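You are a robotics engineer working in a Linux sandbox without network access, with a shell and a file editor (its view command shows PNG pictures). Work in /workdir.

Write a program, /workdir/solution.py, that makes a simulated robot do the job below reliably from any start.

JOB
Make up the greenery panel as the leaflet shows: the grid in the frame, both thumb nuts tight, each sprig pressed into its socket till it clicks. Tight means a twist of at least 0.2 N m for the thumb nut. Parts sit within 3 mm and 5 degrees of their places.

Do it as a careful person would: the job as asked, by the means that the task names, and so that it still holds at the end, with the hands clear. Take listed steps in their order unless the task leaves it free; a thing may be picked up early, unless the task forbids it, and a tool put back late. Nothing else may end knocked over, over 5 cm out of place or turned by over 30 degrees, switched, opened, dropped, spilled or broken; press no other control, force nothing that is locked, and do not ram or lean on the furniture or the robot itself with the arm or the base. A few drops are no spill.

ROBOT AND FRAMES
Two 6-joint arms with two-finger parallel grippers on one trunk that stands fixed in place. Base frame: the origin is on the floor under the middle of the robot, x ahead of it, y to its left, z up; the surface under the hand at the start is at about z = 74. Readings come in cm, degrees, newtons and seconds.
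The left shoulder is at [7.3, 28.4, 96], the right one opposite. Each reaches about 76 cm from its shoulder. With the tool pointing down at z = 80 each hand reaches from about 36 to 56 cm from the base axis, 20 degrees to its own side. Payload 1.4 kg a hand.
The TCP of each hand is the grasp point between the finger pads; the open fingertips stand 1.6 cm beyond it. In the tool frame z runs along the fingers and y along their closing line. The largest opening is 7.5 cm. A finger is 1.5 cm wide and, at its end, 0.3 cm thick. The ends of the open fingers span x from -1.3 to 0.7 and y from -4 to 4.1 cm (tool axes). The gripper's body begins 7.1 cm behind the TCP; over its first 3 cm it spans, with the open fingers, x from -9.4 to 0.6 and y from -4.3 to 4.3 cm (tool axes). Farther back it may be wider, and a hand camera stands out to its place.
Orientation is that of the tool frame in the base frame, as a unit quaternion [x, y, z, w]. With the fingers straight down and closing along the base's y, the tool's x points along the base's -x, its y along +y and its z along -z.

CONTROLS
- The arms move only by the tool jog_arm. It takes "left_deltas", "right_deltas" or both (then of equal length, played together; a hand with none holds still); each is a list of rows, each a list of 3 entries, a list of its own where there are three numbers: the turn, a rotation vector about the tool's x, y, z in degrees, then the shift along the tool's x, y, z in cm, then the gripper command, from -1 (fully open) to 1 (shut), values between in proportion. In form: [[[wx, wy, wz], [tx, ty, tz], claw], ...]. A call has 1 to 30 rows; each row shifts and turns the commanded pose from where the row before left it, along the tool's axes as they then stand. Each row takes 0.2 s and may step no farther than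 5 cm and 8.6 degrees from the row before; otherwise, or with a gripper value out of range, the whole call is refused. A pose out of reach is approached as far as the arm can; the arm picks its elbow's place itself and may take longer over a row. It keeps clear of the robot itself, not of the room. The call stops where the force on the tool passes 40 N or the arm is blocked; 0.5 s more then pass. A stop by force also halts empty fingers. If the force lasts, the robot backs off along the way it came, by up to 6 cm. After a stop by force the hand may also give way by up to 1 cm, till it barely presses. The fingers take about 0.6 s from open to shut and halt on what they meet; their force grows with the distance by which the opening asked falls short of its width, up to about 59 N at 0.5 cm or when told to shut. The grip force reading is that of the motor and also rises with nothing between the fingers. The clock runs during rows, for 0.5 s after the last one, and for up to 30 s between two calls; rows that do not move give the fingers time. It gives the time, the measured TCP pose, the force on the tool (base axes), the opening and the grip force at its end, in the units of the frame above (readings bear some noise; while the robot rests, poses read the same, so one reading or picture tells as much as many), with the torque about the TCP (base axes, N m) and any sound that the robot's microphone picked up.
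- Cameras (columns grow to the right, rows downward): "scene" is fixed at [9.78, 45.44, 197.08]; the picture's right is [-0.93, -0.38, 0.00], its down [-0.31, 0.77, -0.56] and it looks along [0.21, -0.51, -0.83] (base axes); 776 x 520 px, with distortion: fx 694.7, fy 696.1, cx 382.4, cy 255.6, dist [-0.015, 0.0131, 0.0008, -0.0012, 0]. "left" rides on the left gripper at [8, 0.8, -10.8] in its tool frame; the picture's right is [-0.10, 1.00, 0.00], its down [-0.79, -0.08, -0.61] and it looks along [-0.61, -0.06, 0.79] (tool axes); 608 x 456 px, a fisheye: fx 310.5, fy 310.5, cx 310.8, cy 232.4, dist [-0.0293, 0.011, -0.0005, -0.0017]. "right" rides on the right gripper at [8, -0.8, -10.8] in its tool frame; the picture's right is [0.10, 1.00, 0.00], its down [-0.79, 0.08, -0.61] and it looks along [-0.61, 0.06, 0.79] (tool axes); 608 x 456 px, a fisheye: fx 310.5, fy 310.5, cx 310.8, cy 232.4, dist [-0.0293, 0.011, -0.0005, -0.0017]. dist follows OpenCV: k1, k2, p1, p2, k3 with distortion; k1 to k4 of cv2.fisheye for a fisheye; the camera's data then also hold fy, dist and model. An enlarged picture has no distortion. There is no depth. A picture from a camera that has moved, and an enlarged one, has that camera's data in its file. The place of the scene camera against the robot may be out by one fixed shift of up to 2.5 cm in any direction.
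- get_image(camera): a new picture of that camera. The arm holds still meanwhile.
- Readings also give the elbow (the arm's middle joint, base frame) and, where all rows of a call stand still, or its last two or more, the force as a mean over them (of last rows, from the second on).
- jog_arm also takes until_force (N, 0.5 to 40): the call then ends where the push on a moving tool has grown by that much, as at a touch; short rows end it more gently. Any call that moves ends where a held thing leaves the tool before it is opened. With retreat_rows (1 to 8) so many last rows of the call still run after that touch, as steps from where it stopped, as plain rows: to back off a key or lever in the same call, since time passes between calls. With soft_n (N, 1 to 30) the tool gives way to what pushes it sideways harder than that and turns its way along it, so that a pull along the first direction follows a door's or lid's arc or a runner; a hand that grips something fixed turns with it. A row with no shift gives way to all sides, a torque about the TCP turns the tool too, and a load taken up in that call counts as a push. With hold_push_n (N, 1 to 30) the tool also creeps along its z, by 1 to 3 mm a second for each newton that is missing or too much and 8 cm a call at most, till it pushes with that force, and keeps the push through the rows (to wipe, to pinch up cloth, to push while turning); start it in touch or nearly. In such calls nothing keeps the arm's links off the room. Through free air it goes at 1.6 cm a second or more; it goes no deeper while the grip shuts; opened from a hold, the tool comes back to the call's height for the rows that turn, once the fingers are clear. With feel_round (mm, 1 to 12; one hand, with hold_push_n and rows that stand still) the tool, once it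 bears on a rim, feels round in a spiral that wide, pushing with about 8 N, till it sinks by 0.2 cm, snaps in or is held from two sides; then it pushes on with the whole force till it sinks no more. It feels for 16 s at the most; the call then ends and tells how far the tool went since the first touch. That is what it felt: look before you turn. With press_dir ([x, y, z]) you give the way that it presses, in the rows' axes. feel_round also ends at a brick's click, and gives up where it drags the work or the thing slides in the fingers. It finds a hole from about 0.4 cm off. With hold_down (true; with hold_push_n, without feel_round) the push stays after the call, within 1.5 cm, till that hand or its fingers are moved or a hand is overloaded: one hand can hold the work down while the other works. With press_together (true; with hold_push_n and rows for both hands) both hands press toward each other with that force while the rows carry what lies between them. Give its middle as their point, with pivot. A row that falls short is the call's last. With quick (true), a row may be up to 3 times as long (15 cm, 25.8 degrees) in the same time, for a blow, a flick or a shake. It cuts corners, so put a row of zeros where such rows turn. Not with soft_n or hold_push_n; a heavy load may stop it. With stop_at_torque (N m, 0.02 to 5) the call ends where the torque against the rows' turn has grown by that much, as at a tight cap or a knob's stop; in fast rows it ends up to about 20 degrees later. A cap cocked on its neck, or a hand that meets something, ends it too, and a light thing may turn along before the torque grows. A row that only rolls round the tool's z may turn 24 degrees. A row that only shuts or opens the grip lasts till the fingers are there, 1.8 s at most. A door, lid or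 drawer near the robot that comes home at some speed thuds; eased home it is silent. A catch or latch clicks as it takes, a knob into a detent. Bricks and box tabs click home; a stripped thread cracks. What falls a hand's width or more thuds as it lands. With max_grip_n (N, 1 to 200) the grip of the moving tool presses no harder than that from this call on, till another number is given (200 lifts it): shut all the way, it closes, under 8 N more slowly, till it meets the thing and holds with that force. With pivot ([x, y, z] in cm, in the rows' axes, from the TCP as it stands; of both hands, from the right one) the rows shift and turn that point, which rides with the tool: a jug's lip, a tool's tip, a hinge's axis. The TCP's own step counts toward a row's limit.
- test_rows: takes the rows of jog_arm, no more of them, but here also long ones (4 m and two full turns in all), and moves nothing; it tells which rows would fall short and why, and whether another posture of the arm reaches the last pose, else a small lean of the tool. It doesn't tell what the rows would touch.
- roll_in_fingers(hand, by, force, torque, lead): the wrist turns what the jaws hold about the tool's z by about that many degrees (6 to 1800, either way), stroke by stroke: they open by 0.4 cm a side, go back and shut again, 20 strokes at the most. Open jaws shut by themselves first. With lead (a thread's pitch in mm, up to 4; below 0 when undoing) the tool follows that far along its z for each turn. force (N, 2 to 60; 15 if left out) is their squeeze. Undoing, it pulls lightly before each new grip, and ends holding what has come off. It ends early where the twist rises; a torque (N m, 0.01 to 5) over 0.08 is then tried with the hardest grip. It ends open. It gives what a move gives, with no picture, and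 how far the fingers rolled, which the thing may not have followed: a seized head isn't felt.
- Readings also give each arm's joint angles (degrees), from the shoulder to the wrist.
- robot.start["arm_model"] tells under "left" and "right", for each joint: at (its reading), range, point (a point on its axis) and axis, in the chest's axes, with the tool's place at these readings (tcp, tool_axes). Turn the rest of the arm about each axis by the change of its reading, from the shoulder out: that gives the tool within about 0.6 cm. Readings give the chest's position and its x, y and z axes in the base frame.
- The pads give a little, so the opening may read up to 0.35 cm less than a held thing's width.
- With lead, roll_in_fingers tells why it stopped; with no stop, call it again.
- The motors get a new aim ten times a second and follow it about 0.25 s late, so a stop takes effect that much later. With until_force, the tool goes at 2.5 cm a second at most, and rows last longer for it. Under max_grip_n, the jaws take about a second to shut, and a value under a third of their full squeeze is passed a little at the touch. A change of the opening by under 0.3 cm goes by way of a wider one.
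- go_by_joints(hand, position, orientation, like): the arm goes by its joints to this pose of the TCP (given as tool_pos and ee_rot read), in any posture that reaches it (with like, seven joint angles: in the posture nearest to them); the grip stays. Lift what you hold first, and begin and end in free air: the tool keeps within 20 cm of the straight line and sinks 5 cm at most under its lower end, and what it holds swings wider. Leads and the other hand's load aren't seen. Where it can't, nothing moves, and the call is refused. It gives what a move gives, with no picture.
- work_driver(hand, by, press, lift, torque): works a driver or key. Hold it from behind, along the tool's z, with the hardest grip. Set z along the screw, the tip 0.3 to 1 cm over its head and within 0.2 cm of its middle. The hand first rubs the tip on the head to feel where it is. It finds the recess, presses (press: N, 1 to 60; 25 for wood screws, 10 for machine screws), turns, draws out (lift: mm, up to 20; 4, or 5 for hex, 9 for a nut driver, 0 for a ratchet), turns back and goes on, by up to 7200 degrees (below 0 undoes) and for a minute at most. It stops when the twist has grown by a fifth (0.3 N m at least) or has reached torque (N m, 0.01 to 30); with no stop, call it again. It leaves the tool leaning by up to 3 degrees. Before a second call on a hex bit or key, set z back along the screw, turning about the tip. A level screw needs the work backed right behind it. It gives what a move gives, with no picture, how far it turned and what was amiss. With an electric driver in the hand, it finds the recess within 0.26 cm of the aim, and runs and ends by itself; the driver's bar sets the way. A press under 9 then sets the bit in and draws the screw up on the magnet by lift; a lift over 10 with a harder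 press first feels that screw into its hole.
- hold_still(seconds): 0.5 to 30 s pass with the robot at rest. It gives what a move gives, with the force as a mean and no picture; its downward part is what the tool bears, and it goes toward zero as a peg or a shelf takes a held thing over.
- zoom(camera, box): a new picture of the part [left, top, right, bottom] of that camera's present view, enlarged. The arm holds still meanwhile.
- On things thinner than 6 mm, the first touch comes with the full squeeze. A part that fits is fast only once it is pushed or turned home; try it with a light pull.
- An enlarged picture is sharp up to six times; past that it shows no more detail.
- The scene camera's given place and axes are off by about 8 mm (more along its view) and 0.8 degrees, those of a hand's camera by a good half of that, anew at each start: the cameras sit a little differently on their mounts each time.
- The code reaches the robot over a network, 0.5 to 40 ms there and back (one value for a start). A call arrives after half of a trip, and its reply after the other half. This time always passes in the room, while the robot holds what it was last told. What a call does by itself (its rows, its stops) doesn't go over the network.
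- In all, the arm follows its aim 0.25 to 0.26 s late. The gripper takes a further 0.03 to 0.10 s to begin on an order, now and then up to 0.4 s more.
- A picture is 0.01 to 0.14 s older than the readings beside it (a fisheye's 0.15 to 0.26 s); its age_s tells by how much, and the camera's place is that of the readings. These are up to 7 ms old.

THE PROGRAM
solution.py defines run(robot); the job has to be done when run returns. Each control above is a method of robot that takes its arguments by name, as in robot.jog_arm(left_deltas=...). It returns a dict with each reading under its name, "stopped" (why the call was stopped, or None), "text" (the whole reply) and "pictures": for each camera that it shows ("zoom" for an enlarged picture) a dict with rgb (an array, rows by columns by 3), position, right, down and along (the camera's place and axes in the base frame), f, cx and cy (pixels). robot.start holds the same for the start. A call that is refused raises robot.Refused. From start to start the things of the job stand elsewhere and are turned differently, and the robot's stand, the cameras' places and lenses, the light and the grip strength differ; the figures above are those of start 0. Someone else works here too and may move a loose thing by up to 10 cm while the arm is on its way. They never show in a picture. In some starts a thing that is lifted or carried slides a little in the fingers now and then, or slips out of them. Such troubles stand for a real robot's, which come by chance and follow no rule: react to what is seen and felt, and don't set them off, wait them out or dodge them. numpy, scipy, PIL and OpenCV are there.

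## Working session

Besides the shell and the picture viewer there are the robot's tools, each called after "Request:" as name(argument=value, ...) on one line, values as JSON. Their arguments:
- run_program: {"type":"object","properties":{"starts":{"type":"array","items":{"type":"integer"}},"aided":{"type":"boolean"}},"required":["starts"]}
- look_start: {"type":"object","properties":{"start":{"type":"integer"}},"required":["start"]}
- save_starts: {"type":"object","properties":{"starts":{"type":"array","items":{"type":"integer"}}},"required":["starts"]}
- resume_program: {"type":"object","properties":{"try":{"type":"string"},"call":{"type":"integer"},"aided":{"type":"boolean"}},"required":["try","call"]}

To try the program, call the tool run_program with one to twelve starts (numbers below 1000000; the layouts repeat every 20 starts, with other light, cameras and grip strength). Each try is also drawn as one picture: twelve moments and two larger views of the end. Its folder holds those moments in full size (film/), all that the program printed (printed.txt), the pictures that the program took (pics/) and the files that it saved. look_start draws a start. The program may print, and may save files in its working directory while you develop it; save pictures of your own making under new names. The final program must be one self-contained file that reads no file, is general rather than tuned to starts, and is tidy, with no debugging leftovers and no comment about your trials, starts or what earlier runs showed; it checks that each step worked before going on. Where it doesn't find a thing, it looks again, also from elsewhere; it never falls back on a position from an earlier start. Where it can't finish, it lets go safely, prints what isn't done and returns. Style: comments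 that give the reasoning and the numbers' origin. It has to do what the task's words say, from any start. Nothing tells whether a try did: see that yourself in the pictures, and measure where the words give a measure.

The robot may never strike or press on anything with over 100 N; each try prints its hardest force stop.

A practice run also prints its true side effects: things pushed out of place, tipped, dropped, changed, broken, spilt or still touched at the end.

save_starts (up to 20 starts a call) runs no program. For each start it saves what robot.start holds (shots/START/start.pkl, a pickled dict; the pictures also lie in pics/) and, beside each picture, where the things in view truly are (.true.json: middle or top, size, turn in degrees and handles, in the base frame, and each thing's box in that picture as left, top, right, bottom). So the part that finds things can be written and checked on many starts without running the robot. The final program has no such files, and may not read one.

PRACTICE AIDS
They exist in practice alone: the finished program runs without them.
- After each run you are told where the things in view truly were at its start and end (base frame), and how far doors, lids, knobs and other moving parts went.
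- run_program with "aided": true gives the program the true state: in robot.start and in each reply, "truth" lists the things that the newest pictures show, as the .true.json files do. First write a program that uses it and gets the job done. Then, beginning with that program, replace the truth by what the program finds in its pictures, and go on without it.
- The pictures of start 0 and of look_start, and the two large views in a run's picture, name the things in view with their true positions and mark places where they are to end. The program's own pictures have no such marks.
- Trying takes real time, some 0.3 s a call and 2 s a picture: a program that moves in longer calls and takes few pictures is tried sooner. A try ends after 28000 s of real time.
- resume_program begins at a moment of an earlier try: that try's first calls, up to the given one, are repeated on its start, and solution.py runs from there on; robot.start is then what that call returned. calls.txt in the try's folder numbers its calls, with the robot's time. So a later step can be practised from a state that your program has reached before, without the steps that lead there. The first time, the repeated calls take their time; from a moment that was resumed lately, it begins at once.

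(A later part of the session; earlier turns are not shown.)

Request:
run_program(starts=[142,144,140,141,154,159,145,146])

```text
start 142: the program ran to its end; ended at 1503 s after 1052 calls; force stops 0; side effects: none; picture: runs/048_start142/film.png
truly, at the start (base frame, cm): lattice grid middle [47.6, 14.5, 74.9], turned 4.0 degrees; thumb nut middle [25.6, -16.8, 75.0], turned 49.0 degrees; thumb nut middle [26.8, -30.5, 75.0], turned 127.0 degrees; boxwood sprig middle [34.9, -57.5, 76.7], turned 102.0 degrees; purple flower sprig middle [25.1, -59.4, 76.7], turned -110.0 degrees; yellow grass sprig middle [30.7, -23.5, 76.7], turned -174.0 degrees; boxwood sprig middle [58.2, -38.5, 76.7], turned -91.0 degrees; yellow grass sprig middle [22.5, -44.6, 76.7], turned -154.0 degrees; white flower sprig middle [36.4, -42.0, 76.7], turned 114.0 degrees; yellow grass sprig middle [57.6, -46.4, 76.7], turned -77.0 degrees; boxwood sprig middle [26.7, -51.3, 77.1], turned -90.0 degrees; yellow grass sprig middle [23.6, -36.6, 76.7], turned 12.0 degrees; purple flower sprig middle [47.9, -58.7, 76.7], turned 26.0 degrees; boxwood sprig middle [59.7, -52.9, 76.7], turned -4.0 degrees; sprig holder middle [40.2, -48.0, 74.8], turned -90.0 degrees; wall frame middle [44.2, -23.0, 75.3], turned -90.0 degrees
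truly, at the end (base frame, cm): lattice grid middle [44.3, -22.9, 75.8], turned -90.0 degrees; thumb nut middle [44.2, -34.1, 76.7], turned 75.0 degrees; thumb nut middle [44.3, -11.7, 76.7], turned -129.0 degrees; boxwood sprig middle [50.2, -33.1, 78.3], turned -135.0 degrees; purple flower sprig middle [38.4, -26.3, 78.3], turned 111.0 degrees; yellow grass sprig middle [38.4, -19.5, 78.3], turned -28.0 degrees; boxwood sprig middle [50.2, -12.7, 78.3], turned 32.0 degrees; yellow grass sprig middle [50.2, -26.3, 78.3], turned -23.0 degrees; white flower sprig middle [44.3, -22.9, 78.3], turned -123.0 degrees; yellow grass sprig middle [44.3, -29.7, 78.3], turned -57.0 degrees; boxwood sprig middle [38.4, -12.7, 78.3], turned 91.0 degrees; yellow grass sprig middle [44.3, -16.1, 78.3], turned 153.0 degrees; purple flower sprig middle [50.2, -19.5, 78.3], turned -167.0 degrees; boxwood sprig middle [38.4, -33.1, 78.3], turned -14.0 degrees; brown box lid middle [37.2, 40.2, 74.1], turned to 0.0 degrees (shut 90.0, open 0.0); sprig holder middle [40.2, -48.0, 74.8], turned -90.0 degrees
truly, parts that move: brown box lid flap turns from 90 (shut) to 0 (open) degrees: 0 at the start, 0 to 0 on the way, 0 at the end; brown box right lid wing turns from 90 (shut) to 0 (open) degrees: 0 at the start, 0 to 0 on the way, 0 at the end; brown box lid turns from 90 (shut) to 0 (open) degrees: 0 at the start, 0 to 0 on the way, 0 at the end; brown box left lid wing turns from 90 (shut) to 0 (open) degrees: 0 at the start, 0 to 0 on the way, 0 at the end; brown box back wall turns from 90 (shut) to 0 (open) degrees: -0 at the start, -0 to -0 on the way, -0 at the end; brown box right back ear turns from 90 (shut) to 0 (open) degrees: 0 at the start, 0 to 0 on the way, 0 at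 the end
yellow sprig 4: the yellow sprig does not click
The panel is made up.

start 144: the program ran to its end; ended at 1557 s after 1024 calls; force stops 0; side effects: none; picture: runs/048_start144/film.png
truly, at the start (base frame, cm): lattice grid middle [47.8, 20.0, 74.9], turned -2.0 degrees; thumb nut middle [27.7, 4.4, 75.0], turned -120.0 degrees; thumb nut middle [28.7, -15.1, 75.0], turned 155.0 degrees; boxwood sprig middle [32.1, -36.3, 77.1], turned -90.0 degrees; purple flower sprig middle [42.9, -29.7, 77.1], turned -90.0 degrees; yellow grass sprig middle [24.3, -38.0, 76.7], turned -32.0 degrees; boxwood sprig middle [48.3, -36.3, 77.1], turned -90.0 degrees; yellow grass sprig middle [31.9, -26.4, 76.7], turned 3.0 degrees; white flower sprig middle [23.5, -23.0, 76.7], turned -16.0 degrees; yellow grass sprig middle [57.0, -36.0, 76.7], turned 29.0 degrees; boxwood sprig middle [34.7, -45.3, 76.7], turned 178.0 degrees; yellow grass sprig middle [37.5, -36.3, 77.1], turned -90.0 degrees; purple flower sprig middle [46.5, -43.8, 76.7], turned -71.0 degrees; boxwood sprig middle [48.3, -29.7, 77.1], turned -90.0 degrees; sprig holder middle [40.2, -33.0, 74.8], turned -90.0 degrees; purple tier middle [30.7, -55.0, 76.5], turned -90.0 degrees
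truly, at the end (base frame, cm): lattice grid middle [44.2, -7.9, 75.8], turned 90.0 degrees; thumb nut middle [44.3, 3.2, 76.7], turned -53.0 degrees; thumb nut middle [44.2, -19.2, 76.7], turned -133.0 degrees; boxwood sprig middle [32.1, -36.3, 77.1], turned -90.0 degrees; purple flower sprig middle [42.9, -29.7, 77.1], turned -90.0 degrees; yellow grass sprig middle [24.3, -38.0, 76.7], turned -32.0 degrees; boxwood sprig middle [48.3, -36.3, 77.1], turned -90.0 degrees; yellow grass sprig middle [31.9, -26.4, 76.7], turned 3.0 degrees; white flower sprig middle [44.4, 17.5, 75.7], turned -60.0 degrees; yellow grass sprig middle [57.0, -36.0, 76.7], turned 29.0 degrees; boxwood sprig middle [34.7, -45.3, 76.7], turned 178.0 degrees; yellow grass sprig middle [37.5, -36.3, 77.1], turned -90.0 degrees; purple flower sprig middle [46.5, -43.8, 76.7], turned -71.0 degrees; boxwood sprig middle [48.3, -29.7, 77.1], turned -90.0 degrees; purple tier middle [30.7, -55.0, 76.5], turned -90.0 degrees; wall frame middle [44.3, -8.0, 75.3], turned -90.0 degrees
truly, parts that move: brown box right lid wing turns from 90 (shut) to 0 (open) degrees: 0 at the start, 0 to 0 on the way, 0 at the end; brown box lid flap turns from 90 (shut) to 0 (open) degrees: 0 at the start, 0 to 0 on the way, 0 at the end
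white sprig 1: no good grip on a white sprig was found
white sprig 1: no good grip on a white sprig was found
aborted

start 140: the program ran to its end; ended at 1327 s after 851 calls; force stops 0; side effects: none; picture: runs/048_start140/film.png
truly, at the start (base frame, cm): lattice grid middle [33.5, 7.9, 74.9], turned 166.0 degrees; thumb nut middle [52.9, -20.1, 75.0], turned -101.0 degrees; thumb nut middle [45.5, -8.5, 75.0], turned -46.0 degrees; boxwood sprig middle [19.4, -61.2, 76.7], turned 84.0 degrees; purple flower sprig middle [40.7, -46.0, 76.0], turned -112.0 degrees; yellow grass sprig middle [23.2, -24.3, 76.7], turned 147.0 degrees; boxwood sprig middle [43.3, -56.3, 77.1], turned -90.0 degrees; yellow grass sprig middle [43.1, -63.9, 76.7], turned 93.0 degrees; white flower sprig middle [17.7, -51.4, 76.7], turned -16.0 degrees; yellow grass sprig middle [55.3, -51.9, 76.7], turned 165.0 degrees; boxwood sprig middle [22.5, -35.9, 76.7], turned 11.0 degrees; yellow grass sprig middle [27.8, -68.4, 76.8], turned 0.0 degrees; purple flower sprig middle [55.0, -61.3, 76.7], turned 136.0 degrees; boxwood sprig middle [53.0, -42.7, 76.7], turned -97.0 degrees; wall frame middle [39.2, -28.0, 75.3], turned -90.0 degrees; brown box lid flap middle [32.2, 25.0, 74.1], turned to 0.0 degrees (shut 90.0, open 0.0)
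truly, at the end (base frame, cm): lattice grid middle [39.2, -27.9, 75.8], turned 90.0 degrees; thumb nut middle [39.3, -16.8, 76.7], turned -87.0 degrees; thumb nut middle [39.3, -39.2, 76.7], turned -33.0 degrees; boxwood sprig middle [45.1, -38.2, 78.3], turned -107.0 degrees; purple flower sprig middle [33.3, -31.3, 78.3], turned -136.0 degrees; yellow grass sprig middle [33.3, -24.5, 78.3], turned 7.0 degrees; boxwood sprig middle [33.3, -38.1, 78.3], turned 0.0 degrees; yellow grass sprig middle [45.1, -31.4, 78.3], turned 103.0 degrees; white flower sprig middle [39.2, -27.9, 78.3], turned -66.0 degrees; yellow grass sprig middle [39.3, -21.1, 78.3], turned 87.0 degrees; boxwood sprig middle [33.4, -17.7, 78.3], turned 62.0 degrees; yellow grass sprig middle [39.2, -34.7, 78.3], turned -55.0 degrees; purple flower sprig middle [45.1, -24.6, 78.3], turned 146.0 degrees; boxwood sprig middle [45.2, -17.8, 78.3], turned -167.0 degrees; brown box right back ear middle [21.5, 46.0, 74.1], turned to 0.0 degrees (shut 90.0, open 0.0); brown box right lid wing middle [22.5, 34.9, 74.1], turned to 0.0 degrees (shut 90.0, open 0.0)
truly, parts that move: brown box lid flap turns from 90 (shut) to 0 (open) degrees: 0 at the start, 0 to 0 on the way, 0 at the end; brown box right lid wing turns from 90 (shut) to 0 (open) degrees: 0 at the start, 0 to 0 on the way, 0 at the end; brown box lid turns from 90 (shut) to 0 (open) degrees: 0 at the start, 0 to 0 on the way, 0 at the end; brown box left lid wing turns from 90 (shut) to 0 (open) degrees: 0 at the start, 0 to 0 on the way, 0 at the end; brown box back wall turns from 90 (shut) to 0 (open) degrees: -0 at the start, -0 to -0 on the way, -0 at the end; brown box right back ear turns from 90 (shut) to 0 (open) degrees: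 0 at the start, 0 to 0 on the way, 0 at the end
The panel is made up.

start 141: the program ran to its end; ended at 1351 s after 910 calls; force stops 0; side effects: none; picture: runs/048_start141/film.png
truly, at the start (base frame, cm): lattice grid middle [36.9, 7.1, 74.9], turned -143.0 degrees; thumb nut middle [21.1, -45.9, 75.0], turned 174.0 degrees; boxwood sprig middle [34.5, -58.0, 76.7], turned -152.0 degrees; purple flower sprig middle [36.0, -43.3, 76.8], turned -135.0 degrees; yellow grass sprig middle [26.7, -44.7, 77.1], turned -90.0 degrees; boxwood sprig middle [58.2, -58.5, 76.7], turned 65.0 degrees; yellow grass sprig middle [42.9, -51.3, 77.1], turned -90.0 degrees; white flower sprig middle [25.8, -20.0, 76.7], turned 79.0 degrees; yellow grass sprig middle [64.7, -45.8, 76.7], turned -45.0 degrees; boxwood sprig middle [26.7, -51.3, 77.1], turned -90.0 degrees; yellow grass sprig middle [27.1, -28.2, 76.7], turned -141.0 degrees; purple flower sprig middle [49.4, -59.2, 76.7], turned 111.0 degrees; boxwood sprig middle [55.8, -42.7, 76.7], turned 60.0 degrees; purple tier middle [30.7, -70.0, 76.5], turned -90.0 degrees; yellow tier middle [30.7, -85.0, 76.5], turned -90.0 degrees; drawer divider middle [43.2, -70.0, 76.1], turned -90.0 degrees
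truly, at the end (base frame, cm): lattice grid middle [44.1, -23.1, 75.8], turned -90.0 degrees; thumb nut middle [44.1, -11.8, 76.7], turned -56.0 degrees; thumb nut middle [44.1, -34.2, 76.7], turned -147.0 degrees; boxwood sprig middle [50.0, -12.9, 78.3], turned -111.0 degrees; purple flower sprig middle [38.2, -26.5, 78.3], turned 112.0 degrees; yellow grass sprig middle [38.2, -19.7, 78.3], turned -161.0 degrees; boxwood sprig middle [38.2, -12.9, 78.3], turned 64.0 degrees; yellow grass sprig middle [44.1, -29.9, 78.3], turned -65.0 degrees; white flower sprig middle [44.1, -23.1, 78.3], turned 70.0 degrees; yellow grass sprig middle [44.1, -16.3, 78.3], turned -6.0 degrees; boxwood sprig middle [38.2, -33.3, 78.3], turned 79.0 degrees; yellow grass sprig middle [50.0, -26.5, 78.3], turned -30.0 degrees; purple flower sprig middle [50.0, -19.7, 78.3], turned 132.0 degrees; boxwood sprig middle [50.0, -33.3, 78.3], turned 80.0 degrees; brown box right lid wing middle [27.5, 39.9, 74.1], turned to 0.0 degrees (shut 90.0, open 0.0); brown box lid middle [37.2, 40.2, 74.1], turned to 0.0 degrees (shut 90.0, open 0.0)
truly, parts that move: brown box lid flap turns from 90 (shut) to 0 (open) degrees: 0 at the start, 0 to 0 on the way, 0 at the end; brown box right lid wing turns from 90 (shut) to 0 (open) degrees: 0 at the start, 0 to 0 on the way, 0 at the end; brown box lid turns from 90 (shut) to 0 (open) degrees: 0 at the start, 0 to 0 on the way, 0 at the end; brown box back wall turns from 90 (shut) to 0 (open) degrees: -0 at the start, -0 to -0 on the way, -0 at the end; brown box right back ear turns from 90 (shut) to 0 (open) degrees: 0 at the start, 0 to 0 on the way, 0 at the end
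The panel is made up.

start 154: the program ran to its end; ended at 1648 s after 1128 calls; force stops 0; side effects: none; picture: runs/048_start154/film.png
truly, at the start (base frame, cm): lattice grid middle [46.1, 26.2, 74.9], turned -106.0 degrees; thumb nut middle [30.0, 1.8, 75.0], turned 99.0 degrees; thumb nut middle [34.8, 7.7, 75.0], turned 103.0 degrees; boxwood sprig middle [53.3, -45.2, 76.7], turned -82.0 degrees; purple flower sprig middle [51.7, -26.6, 75.7], turned 117.0 degrees; yellow grass sprig middle [28.2, -22.7, 76.7], turned -20.0 degrees; boxwood sprig middle [61.4, -42.3, 76.7], turned -100.0 degrees; yellow grass sprig middle [44.5, -38.6, 76.7], turned -98.0 degrees; white flower sprig middle [30.8, -44.8, 76.7], turned 70.0 degrees; yellow grass sprig middle [73.9, -34.4, 76.7], turned -168.0 degrees; boxwood sprig middle [31.7, -36.3, 77.1], turned -90.0 degrees; yellow grass sprig middle [44.4, -44.9, 76.7], turned -97.0 degrees; purple flower sprig middle [38.8, -27.1, 76.7], turned -46.0 degrees; boxwood sprig middle [59.9, -27.2, 76.7], turned -50.0 degrees; purple tier middle [35.7, -55.0, 76.5], turned -90.0 degrees; yellow tier middle [35.7, -70.0, 76.5], turned -90.0 degrees
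truly, at the end (base frame, cm): lattice grid middle [49.3, -8.0, 75.8], turned -90.0 degrees; thumb nut middle [49.3, 3.2, 76.7], turned 177.0 degrees; thumb nut middle [49.1, -19.2, 76.7], turned 143.0 degrees; boxwood sprig middle [55.2, 2.2, 78.3], turned -4.0 degrees; purple flower sprig middle [43.3, -11.3, 78.3], turned 72.0 degrees; yellow grass sprig middle [55.1, -11.4, 78.3], turned 59.0 degrees; yellow grass sprig middle [49.2, -14.8, 78.3], turned -138.0 degrees; white flower sprig middle [49.3, -8.0, 78.3], turned -150.0 degrees; yellow grass sprig middle [43.4, -4.5, 78.3], turned 144.0 degrees; boxwood sprig middle [43.3, -18.1, 78.3], turned -79.0 degrees; yellow grass sprig middle [49.3, -1.2, 78.3], turned 65.0 degrees; purple flower sprig middle [55.2, -4.6, 78.3], turned 43.0 degrees; boxwood sprig middle [55.1, -18.2, 78.3], turned -89.0 degrees; purple tier middle [35.7, -55.0, 76.5], turned -90.0 degrees; brown box lid flap middle [42.2, 45.0, 74.1], turned to 0.0 degrees (shut 90.0, open 0.0); sprig holder middle [45.2, -33.0, 74.8], turned -90.0 degrees
truly, parts that move: brown box right lid wing turns from 90 (shut) to 0 (open) degrees: 0 at the start, 0 to 0 on the way, 0 at the end; brown box lid flap turns from 90 (shut) to 0 (open) degrees: 0 at the start, 0 to 0 on the way, 0 at the end
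yellow sprig 4: the yellow sprig does not click
boxwood sprig 1: a boxwood sprig slipped out of the fingers
The panel is made up.

start 159: the program ran to its end; ended at 1780 s after 1233 calls; force stops 0; side effects: none; picture: runs/048_start159/film.png
truly, at the start (base frame, cm): lattice grid middle [22.1, 48.7, 74.9], turned 40.0 degrees; thumb nut middle [23.7, 3.9, 75.0], turned 178.0 degrees; thumb nut middle [55.9, -18.3, 75.0], turned -75.0 degrees; boxwood sprig middle [51.9, -13.6, 77.1], turned -45.0 degrees; purple flower sprig middle [54.9, -1.3, 77.1], turned -45.0 degrees; yellow grass sprig middle [35.6, -11.2, 76.7], turned 52.0 degrees; boxwood sprig middle [66.5, -8.5, 76.7], turned 122.0 degrees; yellow grass sprig middle [59.5, -5.9, 77.1], turned -45.0 degrees; white flower sprig middle [74.2, 13.2, 76.7], turned 89.0 degrees; yellow grass sprig middle [40.3, -2.0, 76.7], turned 33.0 degrees; boxwood sprig middle [41.6, -16.1, 76.7], turned -74.0 degrees; yellow grass sprig middle [61.4, -14.2, 76.7], turned 33.0 degrees; purple flower sprig middle [32.2, -0.3, 76.7], turned 176.0 degrees; boxwood sprig middle [73.3, -2.1, 76.7], turned 32.0 degrees; wall frame middle [40.4, 15.0, 75.3], turned -45.0 degrees; leaflet middle [58.3, 38.5, 87.3], turned -38.0 degrees
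truly, at the end (base frame, cm): lattice grid middle [40.5, 14.9, 75.8], turned 135.0 degrees; thumb nut middle [32.5, 22.9, 76.7], turned -179.0 degrees; thumb nut middle [48.3, 7.0, 76.7], turned -112.0 degrees; boxwood sprig middle [51.9, 11.8, 78.3], turned -25.0 degrees; purple flower sprig middle [38.7, 8.3, 78.3], turned 5.0 degrees; yellow grass sprig middle [47.1, 16.6, 78.3], turned 171.0 degrees; boxwood sprig middle [29.1, 18.0, 78.3], turned -138.0 degrees; yellow grass sprig middle [33.9, 13.2, 78.3], turned 24.0 degrees; white flower sprig middle [40.5, 14.9, 78.3], turned 141.0 degrees; yellow grass sprig middle [35.7, 19.7, 78.3], turned -5.0 degrees; boxwood sprig middle [37.5, 26.3, 78.3], turned 85.0 degrees; yellow grass sprig middle [45.3, 10.1, 78.3], turned 105.0 degrees; purple flower sprig middle [42.3, 21.5, 78.3], turned -116.0 degrees; boxwood sprig middle [43.5, 3.5, 78.3], turned 55.0 degrees; leaflet middle [58.3, 38.5, 87.3], turned -38.0 degrees; wall frame middle [40.4, 14.9, 75.3], turned -45.0 degrees
truly, parts that move: brown box lid flap turns from 90 (shut) to 0 (open) degrees: 0 at the start, 0 to 0 on the way, 0 at the end; brown box left lid wing turns from 90 (shut) to 0 (open) degrees: 0 at the start, 0 to 0 on the way, 0 at the end
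white sprig 1: the white sprig does not click
boxwood sprig 4: the boxwood sprig does not click
The panel is made up.

start 145: the program ran to its end; ended at 1198 s after 794 calls; force stops 0; side effects: none; picture: runs/048_start145/film.png
truly, at the start (base frame, cm): lattice grid middle [40.8, 16.5, 74.9], turned -1.0 degrees; thumb nut middle [24.3, 3.8, 75.0], turned 56.0 degrees; thumb nut middle [26.3, -12.1, 75.0], turned -153.0 degrees; boxwood sprig middle [32.1, -41.3, 77.1], turned -90.0 degrees; purple flower sprig middle [27.9, -19.9, 76.7], turned 27.0 degrees; yellow grass sprig middle [27.0, -49.9, 76.7], turned -20.0 degrees; boxwood sprig middle [62.0, -45.2, 76.7], turned 88.0 degrees; yellow grass sprig middle [42.7, -43.6, 76.7], turned -54.0 degrees; white flower sprig middle [37.5, -34.7, 77.1], turned -90.0 degrees; yellow grass sprig middle [56.5, -36.2, 76.7], turned 168.0 degrees; boxwood sprig middle [24.0, -29.7, 76.7], turned 170.0 degrees; yellow grass sprig middle [34.1, -49.7, 76.7], turned 66.0 degrees; purple flower sprig middle [32.1, -34.7, 77.1], turned -90.0 degrees; boxwood sprig middle [44.9, -32.1, 76.7], turned -112.0 degrees; wall frame middle [44.2, -13.0, 75.3], turned -90.0 degrees; sprig holder middle [40.2, -38.0, 74.8], turned -90.0 degrees
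truly, at the end (base frame, cm): lattice grid middle [44.1, -12.9, 75.8], turned -91.0 degrees; thumb nut middle [44.1, -24.2, 76.7], turned -57.0 degrees; thumb nut middle [44.3, -1.8, 76.7], turned -69.0 degrees; boxwood sprig middle [38.1, -23.1, 78.3], turned -100.0 degrees; purple flower sprig middle [50.1, -9.6, 78.3], turned 76.0 degrees; yellow grass sprig middle [50.0, -16.4, 78.3], turned 119.0 degrees; boxwood sprig middle [50.2, -2.8, 78.3], turned 168.0 degrees; yellow grass sprig middle [44.1, -19.7, 78.3], turned 45.0 degrees; white flower sprig middle [44.1, -12.9, 78.3], turned -140.0 degrees; yellow grass sprig middle [38.3, -9.5, 78.3], turned -143.0 degrees; boxwood sprig middle [38.4, -2.7, 78.3], turned -110.0 degrees; yellow grass sprig middle [44.2, -6.1, 78.3], turned -114.0 degrees; purple flower sprig middle [38.2, -16.3, 78.3], turned 60.0 degrees; boxwood sprig middle [49.9, -23.2, 78.3], turned -20.0 degrees; brown box right lid wing middle [27.5, 49.9, 74.1], turned to 0.0 degrees (shut 90.0, open 0.0); brown box lid flap middle [37.2, 40.0, 74.1], turned to 0.0 degrees (shut 90.0, open 0.0)
truly, parts that move: brown box lid flap turns from 90 (shut) to 0 (open) degrees: 0 at the start, 0 to 0 on the way, 0 at the end; brown box right lid wing turns from 90 (shut) to 0 (open) degrees: 0 at the start, 0 to 0 on the way, 0 at the end; brown box left lid wing turns from 90 (shut) to 0 (open) degrees: 0 at the start, 0 to 0 on the way, 0 at the end; brown box lid turns from 90 (shut) to 0 (open) degrees: 0 at the start, 0 to 0 on the way, 0 at the end
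The panel is made up.

start 146: the program ran to its end; ended at 1152 s after 751 calls; force stops 0; side effects: none; picture: runs/048_start146/film.png
truly, at the start (base frame, cm): lattice grid middle [33.3, 9.9, 74.9], turned 77.0 degrees; thumb nut middle [30.8, -34.1, 75.0], turned -83.0 degrees; thumb nut middle [27.7, -11.3, 75.0], turned -160.0 degrees; boxwood sprig middle [31.8, -48.6, 77.1], turned -92.0 degrees; purple flower sprig middle [42.8, -42.3, 77.1], turned -92.0 degrees; yellow grass sprig middle [30.0, -23.9, 76.7], turned -118.0 degrees; boxwood sprig middle [62.4, -55.2, 76.7], turned -146.0 degrees; yellow grass sprig middle [25.0, -34.8, 76.7], turned 88.0 degrees; white flower sprig middle [31.5, -56.0, 76.7], turned -107.0 degrees; yellow grass sprig middle [52.5, -54.0, 76.7], turned 85.0 degrees; boxwood sprig middle [23.2, -56.3, 76.7], turned 155.0 degrees; yellow grass sprig middle [39.0, -57.5, 76.7], turned -174.0 degrees; purple flower sprig middle [32.0, -42.0, 77.1], turned -92.0 degrees; boxwood sprig middle [48.2, -42.5, 77.1], turned -92.0 degrees; purple tier middle [30.7, -70.0, 76.5], turned -90.0 degrees; drawer divider middle [43.2, -70.0, 76.1], turned -90.0 degrees
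truly, at the end (base frame, cm): lattice grid middle [44.2, -22.9, 75.8], turned 90.0 degrees; thumb nut middle [44.2, -34.1, 76.7], turned -91.0 degrees; thumb nut middle [44.2, -11.7, 76.7], turned -108.0 degrees; boxwood sprig middle [38.3, -12.7, 78.3], turned -81.0 degrees; purple flower sprig middle [50.1, -19.5, 78.3], turned -131.0 degrees; yellow grass sprig middle [38.3, -19.5, 78.3], turned -18.0 degrees; boxwood sprig middle [38.3, -33.1, 78.3], turned -66.0 degrees; yellow grass sprig middle [50.1, -26.3, 78.3], turned -174.0 degrees; white flower sprig middle [44.2, -22.9, 78.3], turned -27.0 degrees; yellow grass sprig middle [44.2, -29.7, 78.3], turned -136.0 degrees; boxwood sprig middle [50.1, -33.1, 78.3], turned -56.0 degrees; yellow grass sprig middle [44.2, -16.1, 78.3], turned 6.0 degrees; purple flower sprig middle [38.3, -26.3, 78.3], turned 178.0 degrees; boxwood sprig middle [50.1, -12.7, 78.3], turned 7.0 degrees; brown box right lid wing middle [27.5, 39.9, 74.1], turned to 0.0 degrees (shut 90.0, open 0.0); brown box right back ear middle [26.5, 51.0, 74.1], turned to 0.0 degrees (shut 90.0, open 0.0)
truly, parts that move: brown box lid flap turns from 90 (shut) to 0 (open) degrees: 0 at the start, 0 to 0 on the way, 0 at the end; brown box right lid wing turns from 90 (shut) to 0 (open) degrees: 0 at the start, 0 to 0 on the way, 0 at the end; brown box lid turns from 90 (shut) to 0 (open) degrees: 0 at the start, 0 to 0 on the way, 0 at the end; brown box back wall turns from 90 (shut) to 0 (open) degrees: -0 at the start, -0 to -0 on the way, -0 at the end; brown box right back ear turns from 90 (shut) to 0 (open) degrees: 0 at the start, 0 to 0 on the way, 0 at the end
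The panel is made up.
```

```bash
cd /workdir && sed -n '/== white sprig 1/,$p' runs/048_start144/log.txt | cut -c1-150 | grep -v "^study\|relax\|FELT\|^stem" | head -120
```

```text
== white sprig 1 367.5 610.5
TILT 8
  #328 look
  #332 look
  #335 look
  #338 look
  NOTE 339 heard: thud
  #341 look
  #342 zoom
  #345 look
  #346 zoom
MOVED [ 24.   -23.5   77.85] [ 32.   -19.5   76.55]
  #350 look
  #352 look
speed [0.01 0.01 0.  ] [ 32.   -18.71  76.17]
plan 3.22 left [ 0.33 -0.26  0.91]
  #359 look
  #362 look
  #365 look
  #368 look
  #371 look
  #372 zoom
  #375 look
  #376 zoom
  #379 look
  #380 zoom
  #383 look
  #384 zoom
located white sprig [ 32.1  -19.6   75.72] [ 0.01  0.02 -1.  ] 0.58
plan 17.52 left [ 0.3   0.26 -0.92]
  #388 zoom
take 0.64 [0.03 0.   0.  ]
  #390 zoom
take 0.65 [ 0.01 -0.02  0.01]
gap 4.39 [-0.01 -0.23  0.92]
  #394 zoom
 inhand 74 0.78 [ 0.    0.    0.   -0.01 -0.   -0.01]
 inhand 25 0.64 [-1.17  0.21  0.12 -0.03  0.   -0.01]
lay 22.84 [40.   15.   76.17] [-0.53 -0.45 -0.72]
  #413 look
  #414 zoom
  #418 look
  #419 zoom
  #422 look
  #423 zoom
  #426 look
  #427 zoom
located white sprig [40.67 13.96 75.93] [-0.7  -0.06 -0.71] 0.67
plan 9.53 left [ 0.88  0.26 -0.39]
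  #431 zoom
take 0.7 [-0.01  0.01 -0.  ]
  #436 zoom
take 0.65 [-0.04 -0.03  0.  ]
gap 4.35 [-0.46  0.02  0.28]
  #439 zoom
 inhand 64 0.72 [ 0.    0.    0.   -0.07  0.   -0.01]
 inhand 33 0.73 [ 0.69 -0.69 -0.3   0.06 -0.    0.05]
lay 13.21 [38.69 17.26 76.17] [0.7  0.59 0.41]
  #457 look
  #458 zoom
  #462 look
  #463 zoom
  #466 look
  #467 zoom
  #470 look
  #471 zoom
located white sprig [38.6  16.85 76.33] [0.67 0.5  0.54] 0.67
plan 0.01 left [ 0.47 -0.    0.88]
  #475 zoom
take 0.84 [-0.15 -0.02 -0.01]
  #477 zoom
take 0.91 [-0.05 -0.12 -0.  ]
gap 4.14 [-0.24  0.08  0.27]
  #481 zoom
 inhand 66 0.96 [ 0.    0.    0.   -0.   -0.   -0.01]
 inhand 35 1.0 [ 0.06 -0.41 -0.03 -0.05  0.   -0.02]
lay 9.94 [44.56 18.18 76.33] [0.15 0.83 0.54]
  #500 look
  #501 zoom
  #505 look
  #506 zoom
  #509 look
  #510 zoom
  #513 look
  #514 zoom
located white sprig [45.06 17.74 76.28] [0.23 0.81 0.54] 1.0
plan 0.0 left [ 0.47 -0.    0.88]
  #519 zoom
take 0.94 [-0.09  0.09 -0.  ]
  #522 zoom
take 0.83 [-0.04  0.06  0.  ]
gap 4.1 [-0.32  0.11  0.08]
  #525 zoom
 inhand 60 0.94 [ 0.    0.    0.   -0.05 -0.   -0.03]
 inhand 37 1.0 [ 0.12  0.16 -0.07  0.04  0.    0.03]
lay 10.02 [44.56 18.18 76.33] [0.15 0.83 0.54]
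  #543 look
  #544 zoom
  #548 look
  #549 zoom
  #552 look
  #553 zoom
  #556 look
  #557 zoom
located white sprig [44.3  18.05 76.2 ] [0.05 0.84 0.54] 0.8
plan 0.0 left [ 0.47 -0.    0.88]
  #562 zoom
take 0.81 [-0.    0.04  0.  ]
  #565 zoom
take 0.86 [-0.07  0.09  0.  ]
gap 4.14 [-0.43  0.07  0.28]
  #571 zoom
 inhand 58 0.83 [ 0.    0.    0.   -0.02  0.    0.01]
 inhand 35 1.0 [-0.54 -0.11  0.28  0.03  0.    0.03]
lay 9.52 [44.56 18.18 76.33] [0.15 0.83 0.54]
  #590 look
  #591 zoom
  #595 look
  #596 zoom
  #599 look
```

```bash
cd /workdir && for s in 142 154 159 140 141; do echo "#### $s"; grep "==\|press\|RIGHTED\|TROUBLE\|sunk\|felt\|RIM\|MOVED\|ASIDE\|^lay\|NOTE\|BLOCKED" runs/048_start$s/log.txt | sed -n '/white/,$p' | grep -B2 -A3 "False\|TROUBLE\|RIM" | cut -c1-140; done | head -190
```

```text
#### 142
== white sprig 1 20.2 616.1
 sunk [ 0.03 -0.05 -1.01] [1.4, -0.2, 2.6]
 press [-0.07  0.05 -0.24] [-0.    0.07 -0.22] 18 [-4.3, -1.4, 25.9] False 20
 RIGHTED False [ 0.04 -0.03  0.06]
 press [-0.08  0.11 -0.13] [ 0.19 -0.16 -0.13] 18 [-1.3, -1.3, 7.1] True 2
== yellow sprig 1 20.2 692.7
 sunk [ 0.07 -0.02 -0.93] [-0.6, 0.3, 3.9]
--
== yellow sprig 2 20.2 743.8
 sunk [-0.03 -0.04 -0.9 ] [-2.7, -0.3, 2.3]
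 press [-0.05  0.03 -0.07] [0.01 0.12 0.2 ] 20 [-6.6, -3.2, 20.9] False 18
 RIGHTED False [0.01 0.03 0.21]
 press [-0.06 -0.03 -0.06] [-0.01  0.01  0.05] 20 [-2.8, -2.7, 9.6] True 2
== yellow sprig 3 20.2 819.0
 sunk [-0.07  0.02 -0.88] [-3.9, -1.1, 5.6]
 press [-0.06 -0.06  0.  ] [-0.13 -0.26  0.16] 17 [-3.0, -1.1, 22.8] False 17
 RIGHTED False [ 0.01 -0.08  0.28]
 press [ 0.   -0.03 -0.4 ] [0.11 0.27 0.1 ] 17 [-0.5, -0.7, 5.1] True 4
== yellow sprig 4 20.2 879.5
 sunk [ 0.22 -0.14 -0.16] [-0.7, 1.1, 9.5]
 felt [ 0.69 -0.4  -1.09] [-0.4, 0.5, 0.9]
 press [ 0.11 -0.17 -0.58] [-0.55 -0.01  0.13] 11 [-3.1, 3.6, 10.5] False 17
 sunk [ 0.09 -0.07 -0.02] [0.7, -1.0, 6.1]
 felt [ 0.47 -0.64 -1.1 ] [-0.7, 0.7, 0.9]
 press [ 0.05 -0.12 -0.56] [-0.14  0.2   0.09] 11 [-3.6, 6.3, 14.7] False 13
TROUBLE the yellow sprig does not click
lay 11.15 [27.44  0.18 76.33] [-0.15  0.83  0.54]
== yellow sprig 4 1028.0 897.2
 sunk [-0.04 -0.02 -0.89] [-1.5, -1.0, 3.8]
 press [ 0.    0.03 -0.11] [-0.49  0.03 -0.02] 18 [-3.4, -4.8, 22.8] False 17
 RIGHTED False [ 0.08 -0.    0.12]
 press [-0.06  0.03 -0.06] [-0.06 -0.29  1.09] 18 [-0.3, -2.0, 5.3] True 2
== purple sprig 1 1034.4 1123.0
 sunk [-0.06 -0.03 -0.88] [-2.6, -1.0, 4.6]
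 press [-0.04  0.01 -0.18] [-0.19 -0.29  0.36] 17 [-6.2, -2.6, 22.7] False 20
 RIGHTED False [0.01 0.   0.19]
 press [-0.04  0.03 -0.09] [-0.38  0.06 -0.03] 17 [-5.8, -2.3, 7.6] True 2
== purple sprig 2 1034.4 1180.0
 sunk [ 0.03  0.02 -0.97] [1.0, 0.1, 2.2]
 press [-0.01  0.19 -0.16] [-0.41 -1.01  0.39] 34 [-4.4, -3.2, 20.6] False 18
== boxwood sprig 1 1034.4 1236.8
 sunk [-0.06 -0.07 -0.96] [1.3, 0.1, 3.6]
 press [-0.08  0.04 -0.19] [-0.11 -0.09 -0.02] 20 [-4.6, -2.0, 25.0] False 22
 RIGHTED False [-0.03  0.07  0.23]
 press [-0.07 -0.02  0.  ] [-0.16 -0.08 -0.08] 20 [-1.0, -2.0, 7.9] True 2
== boxwood sprig 2 1034.4 1299.1
 sunk [-0.05  0.05 -0.9 ] [-1.2, -0.1, 4.8]
 press [-0.05  0.06 -0.2 ] [0.   0.19 0.03] 16 [-6.2, -0.1, 22.7] False 21
 RIGHTED False [-0.01 -0.03  0.23]
 press [-0.02  0.04  0.01] [0.02 0.07 0.02] 16 [-3.8, 0.0, 5.0] True 2
== boxwood sprig 3 1034.4 1359.5
 sunk [-0.1  -0.04 -0.91] [-0.5, -1.0, 6.9]
 press [-0.06  0.    0.01] [0.01 0.13 0.14] 18 [-4.0, -2.3, 21.5] False 17
 RIGHTED False [ 0.01 -0.04  0.25]
 press [-0.05 -0.04  0.04] [ 0.05  0.17 -0.02] 18 [-0.9, -1.0, 6.5] True 2
== boxwood sprig 4 1034.4 1417.5
 sunk [-0.05 -0.06 -0.91] [-3.0, 1.1, 8.7]
 press [-0.03 -0.01 -0.04] [ 0.07 -0.26 -0.43] 25 [-4.0, 4.1, 25.7] False 17
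 RIGHTED False [0.08 0.08 0.21]
 press [-0.05  0.02 -0.38] [-0.03  0.15  0.01] 25 [0.5, -0.3, 0.1] True 4
== the last check 1034.4 1473.0
== drawing back 1034.4 1495.3
#### 154
 sunk [0.04 0.03 0.1 ] [0.8, 0.2, 8.0]
 felt [ 0.12 -0.14  0.11] [2.5, 1.5, 5.3]
 RIM 0.1
 sunk [-0.08 -0.   -1.04] [-3.3, -1.3, 0.3]
 press [ 0.03 -0.03  0.01] [ 0.04 -0.01 -0.01] 27 [0.3, 1.1, 6.9] True 13
== yellow sprig 2 392.3 781.6
--
== yellow sprig 4 392.3 877.4
 sunk [ 0.02  0.02 -0.97] [3.1, -0.6, 2.6]
 press [ 0.15  0.19 -0.61] [-0.97  0.03  0.93] 51 [7.4, -0.5, 1.3] False 31
 sunk [0.18 0.17 0.04] [-0.8, -0.6, 7.0]
 felt [ 0.81  0.38 -1.47] [-0.8, -0.7, 5.5]
 press [ 0.26  0.14 -0.59] [-0.2  -0.93  0.49] 50 [-2.5, -1.0, 17.0] False 14
TROUBLE the yellow sprig does not click
lay 12.56 [34.47 14.92 76.33] [ 0.64 -0.54  0.54]
== yellow sprig 4 392.3 998.1
 sunk [ 0.08 -0.08 -0.99] [0.2, -0.5, 0.0]
--
== boxwood sprig 1 1145.9 1258.5
 sunk [ 0.2   0.1  -0.86] [0.2, 0.7, 0.4]
 press [ 0.02  0.11 -0.22] [ 0.   -0.53  0.04] 35 [-2.0, -2.0, 20.5] False 31
 RIGHTED False [0.3  0.32 0.26]
TROUBLE a boxwood sprig slipped out of the fingers
== boxwood sprig 1 1145.9 1326.0
MOVED [54.55  2.44 77.85] [57.05  4.94 77.85]
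 sunk [ 0.01  0.06 -0.95] [-2.8, -0.2, 0.5]
#### 159
== white sprig 1 682.1 479.3
 sunk [ 0.05 -0.14 -0.92] [2.2, 2.3, 0.9]
 press [ 0.24 -0.05 -0.46] [-0.64 -0.75 -0.06] 49 [0.0, 2.3, 19.7] False 35
 sunk [ 0.11  0.06 -0.11] [-3.1, -1.2, 7.9]
 felt [ 0.03 -0.04 -0.92] [-2.0, -1.4, 2.2]
 press [-0.04 -0.02 -0.21] [-0.4  -0.79 -0.25] 50 [-11.3, -0.7, 21.4] False 14
TROUBLE the white sprig does not click
lay 9.56 [27.44 54.18 76.33] [-0.15  0.83  0.54]
== white sprig 1 806.6 479.3
 sunk [-0.   -0.   -0.93] [0.1, -0.5, 0.2]
--
 sunk [ 0.15  0.1  -0.21] [-0.9, -0.9, 7.9]
 felt [ 0.9   0.65 -1.64] [0.3, 0.8, 0.0]
 press [-0.03 -0.05 -0.57] [ 1.67 -1.69 -0.73] 59 [-0.8, -0.8, -0.3] False 2
 sunk [ 0.09  0.12 -0.16] [-0.3, -0.7, 8.1]
 felt [ 0.7   0.67 -1.62] [-0.1, -0.2, 0.2]
 press [ 0.12  0.09 -0.57] [ 0.36 -0.41 -0.21] 57 [1.1, 0.7, 1.6] False 7
TROUBLE the boxwood sprig does not click
lay 15.53 [ 51.44 -28.18  76.33] [-0.15 -0.83  0.54]
== boxwood sprig 4 1451.3 1665.8
 sunk [-0.02  0.05 -0.99] [-1.1, -2.5, 0.6]
#### 140
 sunk [ 0.01 -0.18  0.01] [-3.7, -0.3, 9.3]
 felt [ 0.01 -0.02  0.02] [-1.3, -1.8, 3.2]
 RIM 0.01
 sunk [-0.   -0.05 -0.96] [-0.9, 0.4, 1.2]
 press [-0.01  0.09  0.02] [-0.13 -0.13 -0.02] 43 [-1.5, -0.7, -0.2] True 13
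== boxwood sprig 4 20.6 1245.8
#### 141
```

```bash
cd /workdir && for f in runs/04[0-8]_start*/log.txt; do if ! grep -q TILT $f; then grep -H -B3 -A2 "RIGHTED" $f | grep "sunk\|felt\|press\|RIGHTED\|TROUBLE" | sed 's/runs\///; s/\/log.txt//' | cut -c1-130; fi; done | head -70; sed -n '/== boxwood sprig 1/,/TROUBLE/p' runs/048_start154/log.txt | head -42 | cut -c1-130
```

```text
040_start80- sunk [ 0.    0.01 -0.87] [1.0, 0.2, 1.2]
040_start80- press [-0.04  0.03 -0.12] [-0.45 -0.3   0.48] 40 [-5.7, -10.7, 21.9] False 12
040_start80: RIGHTED False
040_start80- press [ 0.   -0.    0.07] [-0.61 -0.31 -0.24] 40 [-1.5, -4.1, 4.0] True 1
040_start91- sunk [ 0.09  0.01 -0.69] [-2.8, -0.3, 9.7]
040_start91- press [0.51 0.09 0.08] [ 0.26 -1.37 -0.28] 27 [-0.8, 2.5, 21.3] False 9
040_start91: RIGHTED False
040_start91-TROUBLE a boxwood sprig slipped out of the fingers
040_start91- sunk [0.1  0.03 0.48] [-5.1, 3.5, 12.0]
040_start91- felt [-0.73 -0.36 -1.06] [-0.4, -0.1, 1.7]
040_start91- press [ 0.25  0.03 -0.34] [ 0.07 -0.72 -0.36] 51 [-0.1, -0.4, 17.2] False 22
040_start91: RIGHTED False
040_start91- press [ 0.22 -0.12 -0.56] [ 0.3  -0.52 -0.48] 51 [-3.3, 0.6, 12.9] False 13
040_start91- sunk [ 0.01  0.   -0.87] [-0.3, 0.6, 1.0]
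040_start91- press [-0.04 -0.04 -0.33] [-0.05 -0.51  0.18] 39 [-8.2, -4.7, 19.3] False 7
040_start91: RIGHTED False
040_start91- press [-0.11  0.09 -0.77] [-0.27 -0.15  0.21] 39 [0.1, 1.6, 0.8] False 5
040_start91-TROUBLE the boxwood sprig does not click
041_start84- sunk [ 0.08  0.01 -0.05] [1.1, 0.7, 7.5]
041_start84- felt [ 0.22  0.2  -1.11] [-0.9, 0.2, 3.3]
041_start84- press [-0.09  0.   -0.23] [-0.14 -0.19  0.01] 20 [-4.0, -2.8, 22.0] False 8
041_start84: RIGHTED False
041_start84- press [-0.03 -0.02 -0.12] [ 0.03 -0.01 -0.02] 20 [0.9, -0.7, 10.5] True 1
041_start95- press [-0.04 -0.02 -0.14] [ 0.07 -0.75  0.18] 51 [-16.6, 2.9, 23.0] False 10
041_start95: RIGHTED False
041_start95- press [-0.01 -0.03 -0.35] [-0.07 -0.56  0.27] 51 [-14.8, 3.7, 23.9] False 9
041_start95- press [-0.03 -0.1  -0.26] [ 0.24 -0.29 -0.07] 27 [-8.4, 0.0, 24.9] False 6
041_start95: RIGHTED False
041_start95- press [-0.06 -0.03 -0.56] [ 0.19 -0.04  0.02] 27 [-5.4, 0.5, 18.1] False 4
041_start95- press [ 0.06  0.06 -0.17] [ 0.09 -0.74 -0.28] 60 [-9.8, -5.5, 20.1] False 11
041_start95: RIGHTED False
041_start95- press [ 0.01 -0.02 -0.55] [-0.29 -0.36 -0.43] 60 [-9.1, -0.4, 19.5] False 16
041_start95- sunk [-0.01 -0.03 -0.9 ] [-1.9, 2.4, 10.2]
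041_start95- press [ 0.22 -0.18  0.07] [ 0.04 -0.73 -0.12] 26 [-4.2, -0.2, 22.0] False 4
041_start95: RIGHTED False
041_start95- press [ 0.1  -0.12 -0.58] [-0.04 -0.59 -0.26] 26 [-4.4, 2.3, 18.5] False 4
041_start98- sunk [-0.16 -0.04 -0.85] [-3.8, 0.9, 1.2]
041_start98- press [ 0.2   0.02 -0.34] [-0.12 -1.07 -0.06] 49 [-1.9, 0.0, 20.7] False 18
041_start98: RIGHTED False
041_start98-TROUBLE a purple sprig slipped out of the fingers
041_start98- press [ 0.05  0.02 -0.32] [-0.22 -0.51 -0.01] 51 [-12.0, -2.7, 19.5] False 8
041_start98: RIGHTED False
041_start98- press [ 0.   -0.01 -0.57] [ 0.03 -0.08  0.13] 51 [-7.3, -2.0, 9.7] False 1
042_start101- press [-0.09 -0.16 -0.28] [-0.24 -0.88 -0.57] 52 [-6.9, 4.4, 21.1] False 11
042_start101: RIGHTED False
042_start101- press [-0.05 -0.03 -0.23] [-0.02 -0.81 -0.65] 52 [-7.6, 4.9, 17.9] False 5
042_start101- press [-0.09 -0.01 -0.27] [ 0.26  0.07 -0.2 ] 18 [-3.2, 0.2, 18.6] False 5
042_start101: RIGHTED False
042_start101- press [-0.  -0.  -0.6] [-0.03 -0.03  0.01] 18 [2.2, 0.3, 4.1] False 0
042_start101- press [ 0.    0.11 -0.27] [-0.22 -0.52 -0.1 ] 60 [-9.4, -2.1, 21.6] False 17
042_start101: RIGHTED False
042_start101- press [-0.05  0.01 -0.44] [-0.27 -0.43 -0.33] 60 [-9.3, -6.2, 21.1] False 14
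042_start106- sunk [ 0.21 -0.09 -0.9 ] [3.0, 1.1, 1.4]
042_start106- press [-0.04  0.08 -0.13] [-1.    0.17  0.55] 13 [-2.8, -5.9, 20.5] False 11
042_start106: RIGHTED False
042_start106- press [-0.02  0.06 -0.12] [-0.93  0.24  0.6 ] 13 [-5.0, -10.1, 23.3] False 8
042_start106- sunk [ 0.16 -0.   -0.87] [2.7, 2.1, 2.6]
042_start106- press [-0.03  0.12 -0.29] [-0.87  0.13  0.37] 6 [-1.4, -7.6, 21.0] False 16
042_start106: RIGHTED False
042_start106- press [-0.02  0.07 -0.3 ] [-0.74  0.22  0.4 ] 6 [-3.1, -5.6, 24.1] False 14
042_start106-TROUBLE the boxwood sprig does not click
042_start108- press [ 0.04 -0.13 -0.4 ] [ 0.07 -0.96 -0.13] 60 [-3.8, 0.2, 18.5] False 16
042_start108: RIGHTED False
042_start108- press [-0.03 -0.04 -0.59] [ 0.11 -0.56 -0.24] 60 [-10.0, -0.3, 17.1] False 9
042_start108- sunk [ 0.12 -0.01 -0.92] [1.3, 1.8, 0.0]
042_start108- press [ 0.02 -0.04 -0.07] [-0.36 -0.08 -0.06] 25 [-9.7, -5.2, 19.5] False 5
042_start108: RIGHTED False
042_start108- press [-0.01 -0.07 -0.1 ] [-0.46 -0.22  0.15] 25 [-12.5, -8.3, 22.2] False 4
042_start108- sunk [ 0.08  0.   -0.93] [-0.9, -1.2, 1.2]
042_start108- press [-0.02  0.01 -0.01] [-0.36 -0.38  0.07] 23 [-10.3, -6.7, 20.2] False 5
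== boxwood sprig 1 1145.9 1258.5
  #819 look
  #820 zoom
  #824 look
  #825 zoom
stem 0.54 0.54 [0. 0. 1.]
located boxwood sprig [ 52.93 -45.09  77.93] [0. 0. 1.] 0.81
plan 0.5 right [ 0.59 -0.    0.81]
  #829 zoom
take 0.89 [-0.09 -0.09  0.07]
  #832 zoom
take 0.79 [ 0.03  0.04 -0.03]
gap 4.07 [-0.25 -0.    0.18]
  #835 zoom
 inhand 44 0.77 [ 0.    0.    0.   -0.12  0.   -0.11]
 inhand 37 0.9 [ 0.32 -0.41 -0.15 -0.   -0.01  0.01]
  #839 zoom
 inhand 47 0.81 [ 0.    0.    0.    0.28 -0.    0.22]
 inhand 36 0.92 [-0.09 -0.19  0.13  0.04 -0.01  0.03]
 socket 48 0.55 [-0.04  0.13  0.  ]
 sunk [ 0.2   0.1  -0.86] [0.2, 0.7, 0.4]
 press [ 0.02  0.11 -0.22] [ 0.   -0.53  0.04] 35 [-2.0, -2.0, 20.5] False 31
 relax [-0.79  6.34  1.19  3.35  0.6   0.78]
 relaxed [-1.6, -0.9, 4.7]
 RIGHTED False [0.3  0.32 0.26]
TROUBLE a boxwood sprig slipped out of the fingers
== boxwood sprig 1 1145.9 1326.0
  #882 look
  #885 look
  #888 look
  #891 look
perch 0.47 [0.01 0.01 0.05] [ 0.3  -0.14  0.08] [0. 0. 0.]
study 0.45 [ 0.13  0.06  0.06  0.05 -0.03 -0.  ]
study 0.57 [ 0.28 -0.23 -0.36  0.01  0.15  0.15]
study 0.63 [-0.02  0.27  0.04 -0.08 -0.2  -0.06]
study 0.6 [-0.49  0.57 -0.24 -0.23 -0.24 -0.31]
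  #894 look
  #895 zoom
  #898 look
  #899 zoom
MOVED [54.55  2.44 77.85] [57.05  4.94 77.85]
  #903 look
```

```bash
cd /workdir/dev && cat t46.py | head -30; cat v.py; cat t42.py; ls ../runs/048_start144/*.pkl
```

```text
from exp import *
import sol, types
sol.log=lambda *a: print(*[np.round(x,2) if not isinstance(x,str) else x for x in a])
for run in [(46,154),(46,159),(43,107),(43,114),(41,99)]:
    L=logs(run).splitlines()
    for i,l in enumerate(L):
        if l.startswith('perch') and float(l.split()[1])<0.47:
            ns=[int(x.split()[0][1:]) for x in L[max(0,i-12):i] if x.startswith('  #') and 'look' in x][-4:]
            pics=[shot(run,n) for n in ns]; p=pics[-1]
            for t in p.things: t.kind=KINDS[t.kind.name]
            j=types.SimpleNamespace(grid=p.grid,things=p.things,planted=[t for t in p.things if t.fitted and t.kind!=NUT])
            print(run,ns,l[:10],end=' -> ')
            try: Job.track_panel(j,pics)
            except Trouble as e: print('    ',e)
# v.py run start cols width n...
from exp import *
a=list(map(int,sys.argv[1:])); mont([lab(shot(a[:2],n)) for n in a[4:]],'/workdir/view/a.png',a[2],a[3])
from exp import *
import collections
rows=[]
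for run in all_runs(36):
    L=logs(run).splitlines(); step='';z=None;k=0;tr=False
    for i,l in enumerate(L):
        if l.startswith('=='): step=l
        if l.startswith('gap'): k=0
        if 'pop' in l: tr=True
        m=re.match(r'  #(\d+) zoom',l)
        if m: z=int(m[1])
        m=re.match(r' socket (\d+) ([\d.]+) \[(.*?)\]',l)
        if m: so=(int(m[1]),float(m[2]),vec(m[3]))
        m=re.match(r' sunk \[(.*?)\]',l)
        if m and 'sprig' in step and not tr:
            s=vec(m[1]); nxt=[x for x in L[i+1:i+8] if not x.startswith('  ')]+['','','','']
            felt=nxt[0].startswith(' felt')
            if felt: nxt=nxt[1:]
            if nxt[0].startswith(' RIM'): res='rim'; e=None
            elif nxt[0].startswith(' press'):
                e=vec(re.match(r' press \[(.*?)\]',nxt[0])[1])
                res=('felt' if felt else 'ok') if 'True' in nxt[0] else 'righted' if 'RIGHTED' in nxt[1] and 'True' in nxt[2] else 'fail'
            else: res='other'
            if k==0:
                try: p=shot(run,z)
                except Exception: continue
                T=p.arm.T
                rows.append((run,z,res,float(lean_of(T)),float(np.degrees(np.arcsin(T[2,1]))),so,s))
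            k+=1
pickle.dump(rows,open('/tmp/t42.pkl','wb'))
c=collections.defaultdict(collections.Counter)
for r in rows: c[int(round((r[3]-20)/8))*8+20, abs(r[4])>8][r[2]]+=1
for k in sorted(c): print(k,dict(c[k]))
for r in rows:
    if r[2] in('fail','rim','other'): print(r[0],r[1],r[2],round(r[3]),round(r[4]),r[5],r[6])
../runs/048_start144/cp12.pkl
../runs/048_start144/cp13.pkl
../runs/048_start144/cp14.pkl
../runs/048_start144/cp15.pkl
../runs/048_start144/room.pkl
```

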